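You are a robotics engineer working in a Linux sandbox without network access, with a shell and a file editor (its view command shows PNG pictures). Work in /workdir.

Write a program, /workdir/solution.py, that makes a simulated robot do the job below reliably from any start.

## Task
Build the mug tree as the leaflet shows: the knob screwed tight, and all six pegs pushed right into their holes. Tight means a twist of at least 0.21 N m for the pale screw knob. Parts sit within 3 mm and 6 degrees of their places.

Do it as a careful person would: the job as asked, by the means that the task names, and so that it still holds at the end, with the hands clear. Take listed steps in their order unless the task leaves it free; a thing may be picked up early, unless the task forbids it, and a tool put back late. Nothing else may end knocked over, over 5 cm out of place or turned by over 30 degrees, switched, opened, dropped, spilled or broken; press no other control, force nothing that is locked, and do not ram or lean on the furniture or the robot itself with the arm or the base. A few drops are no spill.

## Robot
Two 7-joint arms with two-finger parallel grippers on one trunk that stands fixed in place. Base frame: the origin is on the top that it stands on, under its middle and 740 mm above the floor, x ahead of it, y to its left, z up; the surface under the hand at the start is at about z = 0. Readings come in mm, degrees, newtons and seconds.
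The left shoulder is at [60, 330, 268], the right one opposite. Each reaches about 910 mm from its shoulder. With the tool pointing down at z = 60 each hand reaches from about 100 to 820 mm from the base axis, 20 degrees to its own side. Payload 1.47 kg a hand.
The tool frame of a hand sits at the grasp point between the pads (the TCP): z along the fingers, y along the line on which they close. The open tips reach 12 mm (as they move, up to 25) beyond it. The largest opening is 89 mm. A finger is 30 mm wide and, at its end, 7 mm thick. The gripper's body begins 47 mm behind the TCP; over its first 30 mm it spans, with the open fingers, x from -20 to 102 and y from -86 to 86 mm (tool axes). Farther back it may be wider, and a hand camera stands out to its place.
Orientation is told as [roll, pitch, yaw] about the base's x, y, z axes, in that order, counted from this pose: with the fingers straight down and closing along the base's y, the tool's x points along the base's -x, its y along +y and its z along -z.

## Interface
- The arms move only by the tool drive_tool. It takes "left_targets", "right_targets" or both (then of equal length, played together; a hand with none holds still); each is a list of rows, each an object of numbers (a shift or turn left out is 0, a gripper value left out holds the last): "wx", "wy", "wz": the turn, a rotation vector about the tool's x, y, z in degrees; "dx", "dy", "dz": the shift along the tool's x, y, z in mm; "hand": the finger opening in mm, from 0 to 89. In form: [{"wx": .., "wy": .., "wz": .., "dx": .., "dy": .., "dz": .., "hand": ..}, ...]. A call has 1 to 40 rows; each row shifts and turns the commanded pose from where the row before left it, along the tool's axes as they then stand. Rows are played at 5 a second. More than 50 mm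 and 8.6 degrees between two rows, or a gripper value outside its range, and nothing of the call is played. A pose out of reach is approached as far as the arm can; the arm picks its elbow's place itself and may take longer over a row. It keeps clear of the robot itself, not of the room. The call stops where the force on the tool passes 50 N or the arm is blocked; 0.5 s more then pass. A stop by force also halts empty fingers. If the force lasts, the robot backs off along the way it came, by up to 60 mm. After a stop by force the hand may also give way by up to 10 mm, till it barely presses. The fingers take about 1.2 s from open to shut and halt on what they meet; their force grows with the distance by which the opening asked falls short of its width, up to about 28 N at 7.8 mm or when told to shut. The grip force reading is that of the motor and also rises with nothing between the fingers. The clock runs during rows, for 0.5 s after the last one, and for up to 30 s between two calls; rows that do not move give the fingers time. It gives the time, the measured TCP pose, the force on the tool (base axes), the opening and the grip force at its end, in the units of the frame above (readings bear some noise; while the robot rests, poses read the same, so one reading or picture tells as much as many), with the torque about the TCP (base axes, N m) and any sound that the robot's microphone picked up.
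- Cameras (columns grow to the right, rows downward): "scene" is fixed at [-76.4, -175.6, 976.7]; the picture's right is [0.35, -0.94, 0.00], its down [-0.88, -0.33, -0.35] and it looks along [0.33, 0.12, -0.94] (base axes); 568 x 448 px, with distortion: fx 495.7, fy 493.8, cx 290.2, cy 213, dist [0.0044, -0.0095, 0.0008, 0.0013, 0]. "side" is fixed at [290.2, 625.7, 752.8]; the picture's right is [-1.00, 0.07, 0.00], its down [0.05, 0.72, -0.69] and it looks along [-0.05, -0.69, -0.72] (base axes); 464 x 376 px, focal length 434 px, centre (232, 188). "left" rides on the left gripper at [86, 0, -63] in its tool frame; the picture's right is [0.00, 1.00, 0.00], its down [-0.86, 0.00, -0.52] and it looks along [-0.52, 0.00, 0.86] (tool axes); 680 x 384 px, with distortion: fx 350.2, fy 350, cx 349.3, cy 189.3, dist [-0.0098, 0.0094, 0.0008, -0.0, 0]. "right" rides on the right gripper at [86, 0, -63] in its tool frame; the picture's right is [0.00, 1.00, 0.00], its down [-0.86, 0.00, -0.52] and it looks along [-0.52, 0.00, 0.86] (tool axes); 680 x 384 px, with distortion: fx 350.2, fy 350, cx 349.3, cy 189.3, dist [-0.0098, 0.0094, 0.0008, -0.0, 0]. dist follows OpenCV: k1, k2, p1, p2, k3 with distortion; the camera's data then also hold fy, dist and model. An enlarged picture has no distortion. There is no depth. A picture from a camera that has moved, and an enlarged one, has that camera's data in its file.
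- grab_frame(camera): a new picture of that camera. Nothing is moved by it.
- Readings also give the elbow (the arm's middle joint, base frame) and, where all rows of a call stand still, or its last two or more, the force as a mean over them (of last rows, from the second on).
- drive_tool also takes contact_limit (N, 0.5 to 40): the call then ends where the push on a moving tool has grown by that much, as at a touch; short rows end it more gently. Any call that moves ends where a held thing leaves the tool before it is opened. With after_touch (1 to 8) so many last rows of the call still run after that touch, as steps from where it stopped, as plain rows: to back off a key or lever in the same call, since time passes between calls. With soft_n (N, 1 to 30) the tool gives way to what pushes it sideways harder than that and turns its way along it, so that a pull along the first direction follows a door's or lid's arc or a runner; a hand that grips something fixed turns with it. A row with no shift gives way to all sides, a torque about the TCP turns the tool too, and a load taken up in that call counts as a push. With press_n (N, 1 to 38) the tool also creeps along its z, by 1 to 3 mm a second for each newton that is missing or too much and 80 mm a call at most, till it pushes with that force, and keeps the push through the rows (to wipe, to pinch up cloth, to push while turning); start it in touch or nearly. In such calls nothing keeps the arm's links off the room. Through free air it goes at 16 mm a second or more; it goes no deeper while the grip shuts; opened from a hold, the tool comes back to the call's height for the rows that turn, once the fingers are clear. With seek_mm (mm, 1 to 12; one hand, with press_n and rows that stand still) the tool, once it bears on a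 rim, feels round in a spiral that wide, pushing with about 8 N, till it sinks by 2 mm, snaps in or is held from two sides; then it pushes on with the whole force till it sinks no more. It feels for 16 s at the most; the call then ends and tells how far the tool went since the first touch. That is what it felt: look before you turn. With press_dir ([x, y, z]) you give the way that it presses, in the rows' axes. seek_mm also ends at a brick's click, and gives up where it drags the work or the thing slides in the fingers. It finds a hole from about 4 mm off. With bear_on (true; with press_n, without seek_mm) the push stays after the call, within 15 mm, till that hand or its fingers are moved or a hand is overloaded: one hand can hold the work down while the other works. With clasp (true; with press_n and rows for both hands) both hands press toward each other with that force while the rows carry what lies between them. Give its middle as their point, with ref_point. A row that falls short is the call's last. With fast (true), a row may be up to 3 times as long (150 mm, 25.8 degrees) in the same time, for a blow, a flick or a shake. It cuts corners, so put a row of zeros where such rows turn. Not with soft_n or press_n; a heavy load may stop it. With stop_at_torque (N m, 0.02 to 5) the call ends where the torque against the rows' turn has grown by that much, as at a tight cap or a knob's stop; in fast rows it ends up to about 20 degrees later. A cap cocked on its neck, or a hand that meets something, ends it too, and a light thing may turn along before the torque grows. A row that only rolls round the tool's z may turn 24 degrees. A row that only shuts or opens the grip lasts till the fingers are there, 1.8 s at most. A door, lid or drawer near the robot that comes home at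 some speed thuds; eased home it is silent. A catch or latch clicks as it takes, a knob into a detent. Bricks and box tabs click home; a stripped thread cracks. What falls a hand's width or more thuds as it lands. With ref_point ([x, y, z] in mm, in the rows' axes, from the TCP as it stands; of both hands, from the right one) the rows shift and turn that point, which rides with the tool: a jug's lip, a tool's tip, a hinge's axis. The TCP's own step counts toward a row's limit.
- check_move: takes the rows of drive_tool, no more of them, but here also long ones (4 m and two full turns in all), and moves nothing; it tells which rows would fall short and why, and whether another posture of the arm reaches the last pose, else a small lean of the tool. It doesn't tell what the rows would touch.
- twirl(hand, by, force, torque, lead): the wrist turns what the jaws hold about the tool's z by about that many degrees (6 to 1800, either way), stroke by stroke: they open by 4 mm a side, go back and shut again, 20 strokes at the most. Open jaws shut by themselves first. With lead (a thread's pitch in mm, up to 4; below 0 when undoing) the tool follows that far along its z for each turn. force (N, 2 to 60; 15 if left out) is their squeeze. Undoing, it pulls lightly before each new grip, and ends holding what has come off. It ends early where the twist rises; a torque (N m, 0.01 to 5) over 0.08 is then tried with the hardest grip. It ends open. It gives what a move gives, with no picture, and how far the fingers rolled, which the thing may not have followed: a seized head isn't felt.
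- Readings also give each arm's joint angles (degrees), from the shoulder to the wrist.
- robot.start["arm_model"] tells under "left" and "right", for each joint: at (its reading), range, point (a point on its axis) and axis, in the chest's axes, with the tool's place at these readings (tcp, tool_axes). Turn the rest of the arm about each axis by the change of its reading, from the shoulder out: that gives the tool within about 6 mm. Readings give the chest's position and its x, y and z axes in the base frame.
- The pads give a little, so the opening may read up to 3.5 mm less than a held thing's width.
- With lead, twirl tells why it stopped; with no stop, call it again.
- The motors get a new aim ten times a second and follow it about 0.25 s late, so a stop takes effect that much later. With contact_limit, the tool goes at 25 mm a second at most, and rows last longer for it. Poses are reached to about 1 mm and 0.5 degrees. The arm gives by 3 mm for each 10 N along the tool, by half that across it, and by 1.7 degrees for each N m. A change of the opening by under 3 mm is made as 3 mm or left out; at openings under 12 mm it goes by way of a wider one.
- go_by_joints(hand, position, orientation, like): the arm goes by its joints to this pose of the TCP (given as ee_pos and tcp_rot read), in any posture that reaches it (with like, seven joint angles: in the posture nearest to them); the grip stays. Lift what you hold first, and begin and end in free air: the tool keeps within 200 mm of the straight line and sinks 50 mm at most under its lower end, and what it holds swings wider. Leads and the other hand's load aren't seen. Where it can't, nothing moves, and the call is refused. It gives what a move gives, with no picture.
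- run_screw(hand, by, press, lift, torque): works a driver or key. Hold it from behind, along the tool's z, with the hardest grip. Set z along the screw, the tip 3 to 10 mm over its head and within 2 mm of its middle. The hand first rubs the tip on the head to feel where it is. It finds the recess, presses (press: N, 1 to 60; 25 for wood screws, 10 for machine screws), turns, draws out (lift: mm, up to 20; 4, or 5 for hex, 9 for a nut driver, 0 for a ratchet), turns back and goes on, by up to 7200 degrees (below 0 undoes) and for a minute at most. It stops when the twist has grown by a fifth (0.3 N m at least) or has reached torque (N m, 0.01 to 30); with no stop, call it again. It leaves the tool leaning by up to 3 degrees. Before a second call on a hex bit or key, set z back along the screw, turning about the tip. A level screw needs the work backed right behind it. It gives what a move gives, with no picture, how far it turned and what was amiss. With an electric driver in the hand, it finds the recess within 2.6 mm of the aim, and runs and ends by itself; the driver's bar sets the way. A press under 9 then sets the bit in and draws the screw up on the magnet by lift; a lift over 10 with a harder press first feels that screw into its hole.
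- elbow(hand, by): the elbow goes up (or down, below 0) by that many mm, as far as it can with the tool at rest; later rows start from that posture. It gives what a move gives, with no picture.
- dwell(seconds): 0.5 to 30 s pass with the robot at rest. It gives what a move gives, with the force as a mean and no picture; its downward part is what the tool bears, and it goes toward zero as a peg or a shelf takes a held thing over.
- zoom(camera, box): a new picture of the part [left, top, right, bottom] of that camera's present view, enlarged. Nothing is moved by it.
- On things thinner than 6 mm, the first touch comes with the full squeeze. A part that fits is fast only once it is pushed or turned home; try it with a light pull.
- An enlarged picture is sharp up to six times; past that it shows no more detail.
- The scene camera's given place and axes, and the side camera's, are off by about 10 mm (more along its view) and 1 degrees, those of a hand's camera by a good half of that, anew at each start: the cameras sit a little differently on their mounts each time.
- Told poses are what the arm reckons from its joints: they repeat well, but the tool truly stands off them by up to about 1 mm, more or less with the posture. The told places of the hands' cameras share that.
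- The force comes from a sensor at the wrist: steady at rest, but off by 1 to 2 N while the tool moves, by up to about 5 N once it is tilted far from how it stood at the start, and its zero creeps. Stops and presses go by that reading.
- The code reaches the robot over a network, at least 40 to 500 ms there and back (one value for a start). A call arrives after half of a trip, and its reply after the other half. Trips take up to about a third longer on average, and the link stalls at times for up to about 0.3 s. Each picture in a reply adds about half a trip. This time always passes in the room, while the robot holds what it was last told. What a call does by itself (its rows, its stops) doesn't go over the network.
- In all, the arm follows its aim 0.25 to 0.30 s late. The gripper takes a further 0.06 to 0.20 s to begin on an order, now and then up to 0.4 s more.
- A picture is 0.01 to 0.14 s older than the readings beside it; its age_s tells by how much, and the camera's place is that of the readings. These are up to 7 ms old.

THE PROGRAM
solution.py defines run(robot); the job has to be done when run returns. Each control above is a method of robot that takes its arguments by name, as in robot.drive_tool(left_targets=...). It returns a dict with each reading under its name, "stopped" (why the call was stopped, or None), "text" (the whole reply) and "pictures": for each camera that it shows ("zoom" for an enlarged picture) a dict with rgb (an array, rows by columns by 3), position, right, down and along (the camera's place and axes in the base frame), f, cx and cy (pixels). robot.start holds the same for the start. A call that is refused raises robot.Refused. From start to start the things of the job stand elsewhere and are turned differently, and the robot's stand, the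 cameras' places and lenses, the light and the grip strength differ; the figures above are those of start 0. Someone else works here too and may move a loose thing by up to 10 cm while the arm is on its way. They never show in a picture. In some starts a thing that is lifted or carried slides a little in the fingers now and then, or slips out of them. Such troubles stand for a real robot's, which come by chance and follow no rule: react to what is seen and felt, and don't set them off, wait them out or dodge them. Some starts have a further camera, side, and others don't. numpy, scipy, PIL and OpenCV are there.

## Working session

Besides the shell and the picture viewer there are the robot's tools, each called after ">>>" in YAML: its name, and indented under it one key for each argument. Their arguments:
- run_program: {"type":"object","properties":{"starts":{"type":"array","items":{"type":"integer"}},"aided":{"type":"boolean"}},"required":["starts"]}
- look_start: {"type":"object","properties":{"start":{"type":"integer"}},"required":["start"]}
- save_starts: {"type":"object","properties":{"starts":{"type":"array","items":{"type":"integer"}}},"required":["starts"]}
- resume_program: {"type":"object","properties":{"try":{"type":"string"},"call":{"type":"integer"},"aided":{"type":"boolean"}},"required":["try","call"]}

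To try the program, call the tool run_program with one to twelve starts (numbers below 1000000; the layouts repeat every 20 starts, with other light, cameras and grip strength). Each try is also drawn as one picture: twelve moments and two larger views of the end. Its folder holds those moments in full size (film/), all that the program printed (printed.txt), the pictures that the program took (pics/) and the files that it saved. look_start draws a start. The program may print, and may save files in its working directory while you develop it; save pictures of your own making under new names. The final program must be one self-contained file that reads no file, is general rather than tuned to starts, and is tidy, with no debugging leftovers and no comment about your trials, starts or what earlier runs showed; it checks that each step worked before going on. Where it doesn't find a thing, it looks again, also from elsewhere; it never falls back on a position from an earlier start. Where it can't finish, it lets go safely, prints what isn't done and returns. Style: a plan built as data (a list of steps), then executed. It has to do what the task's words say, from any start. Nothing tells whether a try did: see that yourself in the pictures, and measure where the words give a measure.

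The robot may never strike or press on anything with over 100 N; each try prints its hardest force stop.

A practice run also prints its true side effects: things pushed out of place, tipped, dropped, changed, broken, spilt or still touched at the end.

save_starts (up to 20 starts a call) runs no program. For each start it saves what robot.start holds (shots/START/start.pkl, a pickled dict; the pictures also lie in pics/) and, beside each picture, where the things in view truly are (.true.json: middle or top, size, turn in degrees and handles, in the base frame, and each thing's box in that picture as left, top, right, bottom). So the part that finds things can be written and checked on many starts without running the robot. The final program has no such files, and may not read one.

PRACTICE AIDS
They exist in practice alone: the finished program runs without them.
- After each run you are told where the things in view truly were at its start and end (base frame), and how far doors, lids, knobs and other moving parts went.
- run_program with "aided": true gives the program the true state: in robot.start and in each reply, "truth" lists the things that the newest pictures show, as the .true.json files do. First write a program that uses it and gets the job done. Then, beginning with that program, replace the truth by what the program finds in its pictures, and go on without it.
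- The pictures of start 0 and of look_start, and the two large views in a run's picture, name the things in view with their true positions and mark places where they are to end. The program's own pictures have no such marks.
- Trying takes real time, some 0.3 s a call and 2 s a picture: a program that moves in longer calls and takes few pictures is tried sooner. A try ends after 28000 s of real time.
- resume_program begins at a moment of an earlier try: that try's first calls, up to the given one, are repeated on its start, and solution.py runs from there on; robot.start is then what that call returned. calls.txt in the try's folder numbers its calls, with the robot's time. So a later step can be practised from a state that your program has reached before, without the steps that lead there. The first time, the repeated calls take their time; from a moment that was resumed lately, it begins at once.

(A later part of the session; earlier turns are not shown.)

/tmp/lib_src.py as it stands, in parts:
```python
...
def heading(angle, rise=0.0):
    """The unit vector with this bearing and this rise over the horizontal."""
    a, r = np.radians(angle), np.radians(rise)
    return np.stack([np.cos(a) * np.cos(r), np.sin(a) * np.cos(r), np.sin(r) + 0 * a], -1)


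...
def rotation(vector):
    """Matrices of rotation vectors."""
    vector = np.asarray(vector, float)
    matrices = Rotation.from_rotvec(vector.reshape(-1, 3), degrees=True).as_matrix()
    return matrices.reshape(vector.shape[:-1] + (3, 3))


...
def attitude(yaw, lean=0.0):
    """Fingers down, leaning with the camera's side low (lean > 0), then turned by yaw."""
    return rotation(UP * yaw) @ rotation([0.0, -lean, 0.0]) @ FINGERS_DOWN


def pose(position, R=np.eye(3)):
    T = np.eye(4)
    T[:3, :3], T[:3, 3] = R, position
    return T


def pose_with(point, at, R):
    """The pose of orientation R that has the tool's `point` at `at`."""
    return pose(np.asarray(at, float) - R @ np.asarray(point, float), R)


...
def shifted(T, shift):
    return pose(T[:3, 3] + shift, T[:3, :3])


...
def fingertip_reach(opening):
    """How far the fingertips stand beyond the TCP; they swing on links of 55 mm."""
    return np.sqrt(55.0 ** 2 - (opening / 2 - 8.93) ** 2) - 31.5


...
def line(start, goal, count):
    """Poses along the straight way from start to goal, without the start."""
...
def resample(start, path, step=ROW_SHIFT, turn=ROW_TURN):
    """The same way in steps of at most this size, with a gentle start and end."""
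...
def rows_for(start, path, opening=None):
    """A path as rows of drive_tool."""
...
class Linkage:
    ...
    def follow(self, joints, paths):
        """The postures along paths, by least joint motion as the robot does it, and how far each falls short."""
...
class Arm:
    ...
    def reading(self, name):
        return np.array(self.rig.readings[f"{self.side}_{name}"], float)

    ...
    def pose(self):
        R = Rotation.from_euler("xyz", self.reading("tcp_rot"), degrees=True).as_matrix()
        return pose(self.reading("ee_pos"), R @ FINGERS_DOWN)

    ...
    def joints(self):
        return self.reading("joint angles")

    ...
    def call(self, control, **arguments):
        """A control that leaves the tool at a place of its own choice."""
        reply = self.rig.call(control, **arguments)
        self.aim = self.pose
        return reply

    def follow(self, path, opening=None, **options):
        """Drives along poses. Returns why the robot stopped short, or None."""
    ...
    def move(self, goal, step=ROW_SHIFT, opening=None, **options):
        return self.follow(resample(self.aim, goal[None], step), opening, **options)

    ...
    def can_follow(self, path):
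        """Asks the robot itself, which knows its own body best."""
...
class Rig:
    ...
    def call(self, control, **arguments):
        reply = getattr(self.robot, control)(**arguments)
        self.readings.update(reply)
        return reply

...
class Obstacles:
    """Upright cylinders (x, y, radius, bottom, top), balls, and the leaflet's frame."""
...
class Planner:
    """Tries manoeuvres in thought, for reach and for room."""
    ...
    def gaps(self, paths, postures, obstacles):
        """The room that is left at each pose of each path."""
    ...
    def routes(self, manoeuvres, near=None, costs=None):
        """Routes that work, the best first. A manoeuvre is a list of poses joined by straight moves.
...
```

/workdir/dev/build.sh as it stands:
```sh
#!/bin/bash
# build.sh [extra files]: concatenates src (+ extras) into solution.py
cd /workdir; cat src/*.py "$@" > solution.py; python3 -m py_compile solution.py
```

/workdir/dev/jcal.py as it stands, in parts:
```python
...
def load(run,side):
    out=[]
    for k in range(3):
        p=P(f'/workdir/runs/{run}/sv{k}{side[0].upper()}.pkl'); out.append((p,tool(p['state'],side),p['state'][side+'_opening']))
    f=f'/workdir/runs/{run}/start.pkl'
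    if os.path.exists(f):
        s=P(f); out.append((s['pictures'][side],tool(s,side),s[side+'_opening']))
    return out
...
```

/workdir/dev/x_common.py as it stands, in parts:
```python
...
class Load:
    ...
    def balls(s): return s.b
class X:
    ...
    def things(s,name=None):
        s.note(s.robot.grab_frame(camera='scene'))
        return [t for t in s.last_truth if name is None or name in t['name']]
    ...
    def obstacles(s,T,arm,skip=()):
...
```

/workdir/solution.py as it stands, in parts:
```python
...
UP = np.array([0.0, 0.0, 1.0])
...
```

```bash
cd /workdir && cut -c1-260 runs/011_start1/printed.txt | grep -v TRUE | tail -42; cut -c1-330 runs/012_start1/printed.txt | head -24
```

```text
202s turn: r p[353.9 -29.5 312.4] err[0. 0. 0.] F[-3.6 -1.8 11.7] T[-0.14, -0.04, 0.02] o31.2 g27.9 stop=None 150.1 []
212s turn: r p[353.8 -29.1 304.3] err[0. 0. 0.] F[-3.9 -1.  11.2] T[-0.1, -0.04, 0.03] o30.4 g27.7 stop=None 149.4 []
221s turn: r p[353.9 -28.7 297.4] err[0. 0. 0.] F[-3.2 -1.1  9.9] T[-0.01, 0.12, 0.04] o30.4 g28.1 stop=None 149.0 []
230s turn: r p[355.2 -28.  295.8] err[0. 0. 0.] F[2.  1.8 4.4] T[-0.17, 0.15, -0.02] o30.8 g27.8 stop=stopped in row 6 (right hand): the torque grew by the amount asked; the commanded pose is now the measured one -70.0 ['stopped in row 6 (right hand): the torq
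232s tight: r p[356.4 -27.6 295.7] err[0. 0. 0.] F[-0.3 -0.9 18.9] T[-0.17, 0.44, 0.05] o30.8 g27.7 stop=None -62.5 []
235s tight: r p[356.4 -27.5 295.7] err[0. 0. 0.] F[-1.2 -1.6 18.4] T[-0.11, 0.46, 0.03] o30.8 g27.9 stop=None -54.7 []
237s tight: r p[356.4 -27.5 295.7] err[0. 0. 0.] F[ 0.2 -0.2 16.6] T[-0.14, 0.46, 0.02] o30.8 g28.2 stop=None -46.9 []
240s free: r p[353.4 -29.4 343.6] err[0. 0. 0.] F[ 0.1  0.1 -0.4] T[-0.02, -0.01, 0.0] o45.2 g0.0 stop=None  []
  routes 1 0.0s [(0, 2.0)]
244s arrived: r p[ 328.9 -329.8  331.5] err[-1.1  0.2  1.5] F[0.1 0.3 0.2] T[-0.06, -0.01, 0.01] o45.2 g0.1 stop=None [ 10.2 -41.6  -6.6 134.9  -4.6  86.7 -44.3] []
  routes 12 0.1s [(0, 1.6), (1, 1.6), (2, 1.6)]
248s arrived: l p[355.8 -28.6 364.7] err[-1.2 -0.6 -0.4] F[ 0.2  0.3 -0.1] T[-0.04, 0.02, 0.01] o49.7 g0.0 stop=None [ 36.4  -2.1  13.7  96.8   0.5  85.5 -69.8] []
252s hold: l p[356.3 -28.5 305.1] err[-0.7 -0.5 -0. ] F[0.3 0.1 0.1] T[-0.02, 0.03, 0.01] o30.8 g28.5 stop=None  []
254s press: l p[356.5 -28.6 305. ] err[0. 0. 0.] F[-2.9  4.1 12.7] T[0.13, 0.15, 0.02] o30.8 g28.1 stop=None  []
  routes 33 0.3s [(18, 9.7), (18, 9.9), (19, 10.0)]
257s arrived: r p[ 404.  -249.5  154. ] err[-1.  -0.5  1.5] F[ 0.1 -0.1  0.1] T[0.01, -0.02, 0.01] o32.4 g0.0 stop=None [ 23.8 -16.9 -10.3 147.   -4.4  49.9 -73.1] []
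262s down: r p[ 405.1 -250.    79. ] err[ 0.1 -1.   1.5] F[0.1 0.3 0.3] T[-0.05, -0.01, 0.01] o32.4 g0.0 stop=None  []
264s shut: r p[ 405.  -250.    79.2] err[ 0.  -1.   1.7] F[0.2 0.2 0.4] T[-0.04, 0.01, 0.01] o14.0 g28.3 stop=None  []
266s lifted: r p[ 404.8 -250.1  119.4] err[-0.2 -1.1  1.9] F[ 0.1  0.1 -0.2] T[-0.03, -0.01, 0.0] o14.0 g27.3 stop=None  []
[{'name': 'dark mug peg', 'centre': [404.0, -248.0, 176.0], 'size': [17.0, 17.0, 95.0], 'yaw': 56.0, 'tilt': 0, 'foot_top_z': [129.0, 224.0]}] [ 404.1 -248.1  128.6]
  routes 5 0.1s [(12, 3.4), (13, 7.4), (14, 8.4)]
273s arrived: r p[ 356.9 -135.6  194.3] err[-0.2 -0.1  0.9] F[-0.3  1.7 -0.5] T[-0.13, 0.01, -0.05] o14.0 g27.1 stop=None [ 20.2 -24.3 -11.7 156.4  57.7  55.6 -29.5] []
271.0 90
274s pre: r p[ 357.2 -124.5  184.8] err[ 0.3 -0.5  1. ] F[-0.4  1.6 -0.3] T[-0.14, 0.0, -0.06] o14.0 g27.6 stop=None  []
279s touch: r p[ 356.6 -106.9  170.8] err[0. 0. 0.] F[0.  1.6 0. ] T[-0.13, -0.02, -0.07] o14.0 g28.3 stop=stopped in row 14 (right hand): the force on the tool changed by as much as was asked; the commanded pose now lies on the row's line, as far along as the
280s push: r p[ 356.7 -107.   170.7] err[0. 0. 0.] F[-0.5  1.1  0.3] T[-0.13, -0.02, -0.08] o14.0 g27.8 stop=stopped in row 3 (right hand): the force on the tool changed by as much as was asked; the commanded pose now lies on the row's line, as far along as th
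282s push: r p[ 356.8 -106.9  170.7] err[0. 0. 0.] F[-0.6  1.2  0.2] T[-0.15, -0.04, -0.09] o14.0 g28.0 stop=stopped in row 3 (right hand): the force on the tool changed by as much as was asked; the commanded pose now lies on the row's line, as far along as th
283s push: r p[ 357.  -106.9  170.7] err[0. 0. 0.] F[-0.6  1.5  0.4] T[-0.19, -0.02, -0.07] o14.0 g27.9 stop=stopped in row 3 (right hand): the force on the tool changed by as much as was asked; the commanded pose now lies on the row's line, as far along as th
285s push: r p[ 357.1 -106.4  170.6] err[0. 0. 0.] F[-0.4  1.5  0.1] T[-0.16, -0.02, -0.08] o14.0 g28.2 stop=stopped in row 3 (right hand): the force on the tool changed by as much as was asked; the commanded pose now lies on the row's line, as far along as th
[{'name': 'mug tree foot', 'centre': [357.0, -28.0, 141.0], 'size': [160.0, 160.0, 281.0], 'yaw': 9.0, 'tilt': 0, 'foot_top_z': [0.0, 281.0]}, {'name': 'pale peg hub', 'centre': [357.0, -28.0, 225.0], 'size': [58.0, 58.0, 50.0], 'yaw': 12.0, 'tilt': 0, 'foot_t
t 00:48:24
287s press10: r p[356.1 -95.9 161.5] F[-0.5  2.3  1.1] T[-0.05, -0.02, -0.07] o14.0 g27.8 stop= (14.1, array([357. , -28.8, 305.1]), array([-1.4,  1.2, 12. ])) 
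[([358.0, -79.0, 146.0], [107.0, 186.0], 50)]
289s press16: r p[359.5 -92.3 158.9] F[ -3.9 -11.3  13.9] T[-0.01, 0.08, 0.05] o14.0 g27.9 stop= (18.4, array([357.1, -28.7, 305. ]), array([-1.3,  1.6, 12. ])) 
[([361.0, -76.0, 144.0], [105.0, 184.0], 50)]
291s press24: r p[361.  -87.7 155.2] F[ -0.6 -11.1  13.9] T[-0.09, -0.04, -0.1] o14.0 g27.8 stop= (24.3, array([357.1, -28.5, 305. ]), array([-1.5,  2. , 12.2])) 
[([362.0, -76.0, 144.0], [105.0, 184.0], 50)]
293s press38: r p[362.8 -77.8 150. ] F[ -4.4 -20.8  28. ] T[0.21, 0.07, 0.03] o14.0 g27.9 stop= (35.2, array([359.1, -24.8, 304.9]), array([-0.8, 10. , 12.1])) 
[]
301s touch: r p[ 357.  -117.3  179.4] F[0.2 1.  0.3] T[-0.09, -0.04, -0.1] o16.4 g28.3 stop=stopped in row 1 (right hand): the force on the tool changed -13.8 
303s tap20: r p[ 361.4 -115.1  179.2] F[ -0.3 -13.4  14.4] T[-0.05, -0.13, -0.15] o16.4 g27.7 stop= (-12.1, array([359. , -25.3, 305. ]), array([-0.8,  9.2, 11.8])) 
[([366.0, -73.0, 144.0], [105.0, 182.0], 52)]
305s tap38: r p[ 361.8 -102.6  168.6] F[  1.  -12.4  14.6] T[-0.11, -0.11, -0.17] o15.6 g27.5 stop= (4.3, array([359. , -25.2, 305. ]), array([-0.8,  9.1, 11.4])) 
[([367.0, -73.0, 144.0], [105.0, 182.0], 52)]
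   TRUE [('foot', 359, -25, 141, 8, 0), ('hub', 359, -26, 225, 16, 0), ('hub', 359, -25, 123, 36, 0), ('knob', 359, -26, 298, -92, 0)]
  routes 3 0.1s [(0, 1.8), (0, 2.3), (0, 3.0)]
311s arrived: r p[ 331.7 -329.5  331. ] F[ 0.   0.1 -0.1] T[-0.03, -0.03, 0.0] o31.6 g0.1 stop= [ 12.6 -41.3  -8.2 134.7  -5.6  86.3 -43.7] 
319s turn: l p[355.2 -27.7 300.4] F[-0.6  0.9  3.1] T[-0.06, -0.06, 0.01] o30.4 g28.0 stop= -175.4 ['left hand out of reach, approached as far as the arm can: row 12 (row 12: joint 1, 7 at its end (1 is at the shoulder); short by 1.0 mm and 24.0 degrees)']
   TRUE [('foot', 355, -28, 141, -20, 0), ('hub', 355, -28, 225, -13, 0), ('hub', 355, -28, 123, 8, 0)]
330s turn: l p[354.5 -28.4 299.7] F[ 1.7 -2.   2. ] T[0.01, -0.02, -0.02] o30.8 g27.7 stop= -175.4 
   TRUE [('foot', 355, -29, 141, -29, 0), ('hub', 355, -29, 225, -21, 0), ('hub', 355, -29, 123, 0, 0)]
339s turn: l p[354.9 -28.3 298.4] F[ 1.  -2.8  1.6] T[-0.07, -0.01, 0.01] o30.0 g27.8 stop= -175.6 
   TRUE [('foot', 355, -31, 141, -46, 0), ('hub', 355, -30, 225, -38, 0), ('hub', 355, -31, 123, -17, 0)]
349s turn: l p[354.8 -27.6 296.3] F[-0.1 -0.2 -0.1] T[-0.01, 0.04, -0.12] o30.4 g27.9 stop=stopped in row 14 (left hand): the torque grew by the amount -158.5 
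```

```bash
cd /workdir && cut -c1-170 runs/012_start1/printed.txt | tail -n +25 | sed 's/stop=//; s/g2[78]\.[0-9]//' | head -44; grep -n "" runs/012_start1/calls.txt | tail -3 | cut -c1-200
```

```text
   TRUE [('foot', 355, -29, 141, -88, 0), ('hub', 355, -29, 225, -81, 0), ('hub', 355, -29, 123, -60, 0)]
350s press: l p[354.8 -27.6 296.3] F[-0.5  2.1 15.4] T[0.03, 0.0, -0.11] o30.4    
352s tight: l p[355.2 -28.  295.2] F[-0.7  1.8 13.7] T[-0.04, 0.03, 0.14] o30.0   -169.4 
   TRUE [('foot', 355, -29, 141, -88, 0), ('hub', 355, -29, 225, -81, 0), ('hub', 355, -29, 123, -60, 0)]
354s tight: l p[355.2 -27.8 294.9] F[ 2.2 -2.4 13.9] T[-0.04, -0.07, 0.23] o30.0   -174.9 ['left hand out of reach, approached as far as the arm can: row 3 (row
   TRUE [('foot', 355, -29, 141, -88, 0), ('hub', 355, -29, 225, -81, 0), ('hub', 355, -29, 123, -60, 0)]
356s tight: l p[353.2 -27.1 295.4] F[ 5.1 -3.5 15.8] T[-0.06, -0.1, 0.04] o30.0   -175.3 
   TRUE [('foot', 354, -29, 141, -89, 0), ('hub', 353, -28, 225, -82, 0), ('hub', 354, -29, 123, -61, 0)]
357s tight: l p[351.8 -26.6 295.6] F[ 4.8 -4.3 15.9] T[-0.12, -0.1, 0.03] o30.0   -175.7 ['left hand out of reach, approached as far as the arm can: row 1 (row 
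   TRUE [('foot', 353, -29, 141, -90, 1), ('hub', 352, -28, 226, -82, 1), ('hub', 353, -29, 124, -62, 1)]
358s tight: l p[350.1 -26.2 295.9] F[ 5.  -4.1 16.8] T[-0.01, -0.05, 0.03] o30.0   -175.5 ['left hand out of reach, approached as far as the arm can: row 1 (row
   TRUE [('foot', 352, -29, 142, -90, 1), ('hub', 351, -28, 226, -82, 1), ('hub', 352, -29, 124, -62, 1)]
360s tight: l p[348.9 -25.8 296.2] F[ 5.8 -3.7 18.5] T[-0.1, -0.12, 0.03] o30.0   -175.3 ['left hand out of reach, approached as far as the arm can: row 1 (row 
   TRUE [('foot', 351, -28, 142, -90, 1), ('hub', 350, -27, 226, -83, 1), ('hub', 351, -29, 124, -62, 1)]
361s tight: l p[348.  -25.4 296.3] F[ 6.  -4.1 18.3] T[-0.14, -0.23, 0.05] o30.0   -175.3 ['left hand out of reach, approached as far as the arm can: row 1 (row
   TRUE [('foot', 350, -28, 142, -90, 1), ('hub', 349, -27, 226, -83, 1), ('hub', 351, -28, 125, -62, 1)]
362s tight: l p[347.2 -24.8 296.6] F[ 5.8 -4.  19.2] T[-0.07, -0.17, 0.07] o30.0   -175.3 ['left hand out of reach, approached as far as the arm can: row 1 (row
   TRUE [('foot', 350, -28, 142, -90, 1), ('hub', 348, -27, 227, -83, 1), ('hub', 350, -28, 125, -62, 1)]
364s tight: l p[345.6 -24.2 297. ] F[ 6.2 -3.8 19.9] T[-0.15, -0.24, 0.03] o30.0   -175.2 ['left hand out of reach, approached as far as the arm can: row 1 (row
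   TRUE [('foot', 349, -28, 143, -91, 2), ('hub', 347, -26, 227, -83, 2), ('hub', 349, -28, 125, -62, 2)]
365s tight: l p[345.  -24.1 296.8] F[ 5.7 -4.8 19.9] T[-0.16, -0.24, 0.03] o30.0   -175.7 ['left hand out of reach, approached as far as the arm can: row 1 (row
   TRUE [('foot', 348, -28, 143, -91, 2), ('hub', 346, -26, 227, -84, 2), ('hub', 348, -28, 125, -63, 2)]
366s tight: l p[344.1 -23.7 297.1] F[ 6.6 -4.6 21.8] T[-0.13, -0.32, 0.02] o30.0   -175.6 ['left hand out of reach, approached as far as the arm can: row 1 (row
   TRUE [('foot', 348, -28, 143, -91, 2), ('hub', 346, -26, 227, -84, 2), ('hub', 348, -28, 125, -63, 2)]
368s tight: l p[342.7 -23.1 297.4] F[ 6.8 -4.5 21.1] T[-0.15, -0.33, 0.06] o30.0   -175.2 ['left hand out of reach, approached as far as the arm can: row 1 (row
   TRUE [('foot', 347, -28, 143, -91, 2), ('hub', 344, -26, 228, -84, 2), ('hub', 347, -28, 126, -63, 2)]
369s tight: l p[341.1 -22.8 297.4] F[ 6.9 -4.3 21.3] T[-0.21, -0.58, 0.01] o30.0   -175.6 ['left hand out of reach, approached as far as the arm can: row 1 (row
   TRUE [('foot', 346, -28, 143, -92, 2), ('hub', 343, -25, 228, -84, 2), ('hub', 346, -28, 126, -64, 2)]
370s tight: l p[340.4 -22.4 297.6] F[ 7.2 -4.1 22.9] T[-0.11, -0.48, 0.03] o30.0   -175.5 ['left hand out of reach, approached as far as the arm can: row 1 (row
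   TRUE [('foot', 345, -27, 144, -92, 2), ('hub', 342, -25, 228, -84, 2), ('hub', 346, -28, 126, -64, 2)]
374s regrip: l p[338.7 -20.9 298. ] F[ 4.9 -1.9 11.4] T[-0.09, -0.24, 0.02] o30.0    
376s lift: l p[338.2 -21.  298. ] F[ 3.7 -1.7  3.6] T[-0.18, -0.33, 0.03] o30.0    
377s turned: l p[338.2 -21.  297.9] F[ 3.7 -1.8  3.5] T[-0.26, -0.34, 0.05] o30.0    ['left hand out of reach, approached as far as the arm can: row 1 (row 1: j
   TRUE [('foot', 343, -29, 144, -92, 2), ('hub', 340, -28, 228, -84, 2), ('hub', 344, -29, 126, -64, 2)]
379s down: l p[338.5 -21.  297.7] F[ 6.5 -1.3 18.7] T[0.04, -0.12, 0.04] o30.0    
   TRUE [('foot', 343, -29, 143, -92, 2), ('hub', 340, -28, 228, -84, 2), ('hub', 344, -29, 126, -64, 2)]
t 01:01:03
238:238 376.8 s grab_frame
239:239 378.9 s drive_tool
240:240 379.1 s grab_frame
```

```bash
cd /workdir
cat > dev/x7.py <<'EOF'
def run(robot):
    x=X(robot); L,R=x.L,x.R; T=x.things(); data=[]; rng=np.random.default_rng(int(T[0]['centre'][0]))
    def raw(arm,goal,**k):
        path=resample(arm.aim,goal[None],45); r=x.rig.call('drive_tool',**{arm.side+'_targets':rows_for(arm.aim,path)+[dict(dx=0)]*2},**k); arm.aim=goal; return r
    def rec(arm): return dict(side=arm.side,j=arm.joints,pose=arm.pose,aim=arm.aim.copy(),F=arm.force,T=arm.reading('ft_torque'),stop=x.rig.readings['stopped'])
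    def go(arm,mans,opening,costs=None):
        for r in Planner(arm,x.obstacles(T,arm),opening).routes(mans,None,costs)[:4]:
            if arm.can_follow(np.concatenate([r.path,r.work])): arm.follow(resample(arm.aim,r.path),opening); return mans[r.choice]
    for arm,s in ((R,-1),(L,1)):
        other=x.rig.other(arm); go(other,[[pose([300,-s*400,380],attitude(-s*y))]*2 for y in (60,90,120)],None)
        for lean in (0,45,-45,40):
            G=[pose_with([0,0,fingertip_reach(0)],[rng.uniform(180,480),s*rng.uniform(0,450),15*np.sin(np.radians(abs(lean)))+3],attitude(rng.uniform(0,360),lean)) for _ in range(40)]
            m=go(arm,[[shifted(g,UP*22),g] for g in G],0)
            if m is None: continue
            arm.move(shifted(m[1],UP*3)); zero=rec(arm); seq=[zero]
            for d in ([0,0,-10],[0,0,-13],[2.5,0,-13],[-2.5,0,-13],[0,2.5,-13],[0,-2.5,-13],[0,0,0]):
                r=raw(arm,shifted(zero['aim'],np.array(d,float))); seq.append(rec(arm))
                if r['stopped']: print('stop',r['stopped'][:60]); arm.aim=arm.pose; break
            data.append(seq); print(arm.side,lean,seq[2]['F'],(seq[2]['pose']-seq[2]['aim'])[:3,3]); arm.move(shifted(arm.aim,UP*110))
    pickle.dump((data,dict(robot.start)),open('comp.pkl','wb'))
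    f=np.array([330.,0,150]); go(R,[[pose([300,-400,380],attitude(-y))]*2 for y in (60,90,120)],None)
    T=[t for t in T if 'leaf' in t['name']]
    for yaw in (-120,-75):
        h=pose_with([0,0,fingertip_reach(31)],f+UP*282,attitude(yaw)); m=go(L,[[h,h]],31)
        if m is None: print('no hold',yaw); continue
        for az in (-120,):
            a=heading(az,40); out=[]
            for roll in (0,30,-30,90,-90):
                Rr=attitude(az+180,50)@rotation(UP*roll); mouth=f+heading(az)*29+UP*230.5
                g=[pose_with([0,0,fingertip_reach(14)+44],mouth+a*d,Rr) for d in (70,-23)]
                m=go(R,[[g[0],g[0]]],14)
                if m is None: out.append((roll,'unreached')); continue
                P_=Planner(R,Obstacles([],[tuple(b) for b in L.balls()]),14); w=line(g[0],g[1],10)[None]; post,_=R.linkage.follow(R.joints,w)
                t=robot.check_move(right_targets=rows_for(R.aim,w[0]))['text']
                out.append((roll,round(float(P_.gaps(w,post,P_.obstacles).min())),t[:110] if 'fall short' in t else 'ok'))
            print(yaw,out)
    t=x.rig.readings['clock']; r=L.call('drive_tool',left_targets=[dict(wz=-24*np.sign(-L.joints[6]),dx=.2)]*6,fast=True); print('fast',r['clock']-t,r['stopped'],L.joints)
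    go(L,[[pose([300,400,380],attitude(90))]*2],None); t=x.rig.readings['clock']; j=L.joints.copy()
    r=L.call('go_by_joints',hand='left',position=[300,400,380],orientation=[0,0,90],like=[float(v) for v in j+[20,0,-20,0,0,0,0]]); print('joints',r['clock']-t,j,L.joints)
EOF
dev/build.sh dev/x_common.py dev/x7.py
```

```text
(no output)
```

>>> run_program:
  starts: [1,12]
  aided: true

```text
start 1: the program crashed; ended at 61 s after 42 calls; force stops 1, the hardest at 50 N; side effects: none; picture: runs/013_start1/film.png
truly, at the start (base frame, mm): mug tree foot middle [354.0, -30.0, 141.0], turned 1.0 degrees; pale peg hub middle [143.0, 4.0, 25.0], turned 130.0 degrees; dark mug peg middle [405.0, -249.0, 56.0], turned 53.0 degrees; dark mug peg middle [376.0, -287.0, 56.0], turned 53.0 degrees; dark mug peg middle [347.0, -325.0, 56.0], turned 53.0 degrees; pale peg hub middle [390.0, 203.0, 25.0], turned -22.0 degrees; dark mug peg middle [443.0, -278.0, 56.0], turned 53.0 degrees; dark mug peg middle [414.0, -316.0, 56.0], turned 53.0 degrees; dark mug peg middle [385.0, -354.0, 56.0], turned 53.0 degrees; long red spacer middle [450.0, 296.0, 26.0], turned -23.0 degrees; short red collar middle [322.0, 92.0, 10.0], turned -135.0 degrees; pale screw knob middle [402.0, -168.0, 24.0], turned 110.0 degrees; peg block middle [395.0, -301.0, 14.0], turned -127.0 degrees; mug tree leaflet middle [659.0, 162.0, 133.0], turned -82.0 degrees
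truly, at the end (base frame, mm): mug tree foot middle [354.0, -30.0, 141.0], turned 1.0 degrees; pale peg hub middle [143.0, 4.0, 25.0], turned 130.0 degrees; dark mug peg middle [405.0, -249.0, 56.0], turned 53.0 degrees; dark mug peg middle [376.0, -287.0, 56.0], turned 53.0 degrees; dark mug peg middle [347.0, -325.0, 56.0], turned 53.0 degrees; pale peg hub middle [390.0, 203.0, 25.0], turned -22.0 degrees; dark mug peg middle [443.0, -278.0, 56.0], turned 53.0 degrees; dark mug peg middle [414.0, -316.0, 56.0], turned 53.0 degrees; dark mug peg middle [385.0, -354.0, 56.0], turned 53.0 degrees; long red spacer middle [450.0, 296.0, 26.0], turned -23.0 degrees; short red collar middle [322.0, 92.0, 10.0], turned -135.0 degrees; pale screw knob middle [402.0, -168.0, 24.0], turned 110.0 degrees; mug tree leaflet middle [659.0, 162.0, 133.0], turned -82.0 degrees; peg block middle [395.0, -301.0, 14.0], turned -127.0 degrees
right 0 [-13.6  -5.4  34.5] [-0.5  0.8  9. ]
right -45 [-5.7  0.5 32.4] [-0.1  0.   8.1]
left 0 [-8.4  4.4 19.7] [-0.2 -0.4  8.7]
stop stopped in row 2 (left hand): the force on the tool passed i
Traceback (most recent call last):
  File "solution.py", line 1140, in run
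    data.append(seq); print(arm.side,lean,seq[2]['F'],(seq[2]['pose']-seq[2]['aim'])[:3,3]); arm.move(shifted(arm.aim,UP*110))
                                          ~~~^^^
IndexError: list index out of range

start 12: the program crashed; ended at 26 s after 18 calls; force stops 1, the hardest at 50 N; side effects: none; picture: runs/013_start12/film.png
truly, at the start (base frame, mm): mug tree foot middle [201.0, 0.0, 141.0], turned 114.0 degrees; pale peg hub middle [269.0, 179.0, 25.0], turned 79.0 degrees; dark mug peg middle [335.0, -270.0, 56.0], turned 94.0 degrees; dark mug peg middle [338.0, -318.0, 56.0], turned 94.0 degrees; dark mug peg middle [342.0, -366.0, 56.0], turned 94.0 degrees; pale peg hub middle [418.0, 62.0, 25.0], turned 3.0 degrees; dark mug peg middle [383.0, -267.0, 56.0], turned 94.0 degrees; dark mug peg middle [386.0, -315.0, 56.0], turned 94.0 degrees; dark mug peg middle [390.0, -363.0, 56.0], turned 94.0 degrees; long red spacer middle [194.0, 227.0, 26.0], turned 99.0 degrees; short red collar middle [435.0, -59.0, 10.0], turned -59.0 degrees; pale screw knob middle [359.0, -91.0, 24.0], turned 80.0 degrees; peg block middle [362.0, -316.0, 14.0], turned -86.0 degrees; mug tree leaflet middle [649.0, 123.0, 133.0], turned -81.0 degrees
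truly, at the end (base frame, mm): mug tree foot middle [201.0, 0.0, 141.0], turned 114.0 degrees; pale peg hub middle [269.0, 179.0, 25.0], turned 79.0 degrees; dark mug peg middle [335.0, -270.0, 56.0], turned 94.0 degrees; dark mug peg middle [338.0, -318.0, 56.0], turned 94.0 degrees; dark mug peg middle [342.0, -366.0, 56.0], turned 94.0 degrees; pale peg hub middle [418.0, 62.0, 25.0], turned 3.0 degrees; dark mug peg middle [383.0, -267.0, 56.0], turned 94.0 degrees; dark mug peg middle [386.0, -315.0, 56.0], turned 94.0 degrees; dark mug peg middle [390.0, -363.0, 56.0], turned 94.0 degrees; long red spacer middle [194.0, 227.0, 26.0], turned 99.0 degrees; short red collar middle [435.0, -59.0, 10.0], turned -59.0 degrees; pale screw knob middle [359.0, -91.0, 24.0], turned 80.0 degrees; mug tree leaflet middle [649.0, 123.0, 133.0], turned -81.0 degrees; peg block middle [362.0, -316.0, 14.0], turned -86.0 degrees
right 0 [-8.1 -5.  20.4] [ 0.6 -0.4  8.5]
stop stopped in row 3 (right hand): the force on the tool passed 
Traceback (most recent call last):
  File "solution.py", line 1140, in run
    data.append(seq); print(arm.side,lean,seq[2]['F'],(seq[2]['pose']-seq[2]['aim'])[:3,3]); arm.move(shifted(arm.aim,UP*110))
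                                          ~~~^^^
IndexError: list index out of range
```

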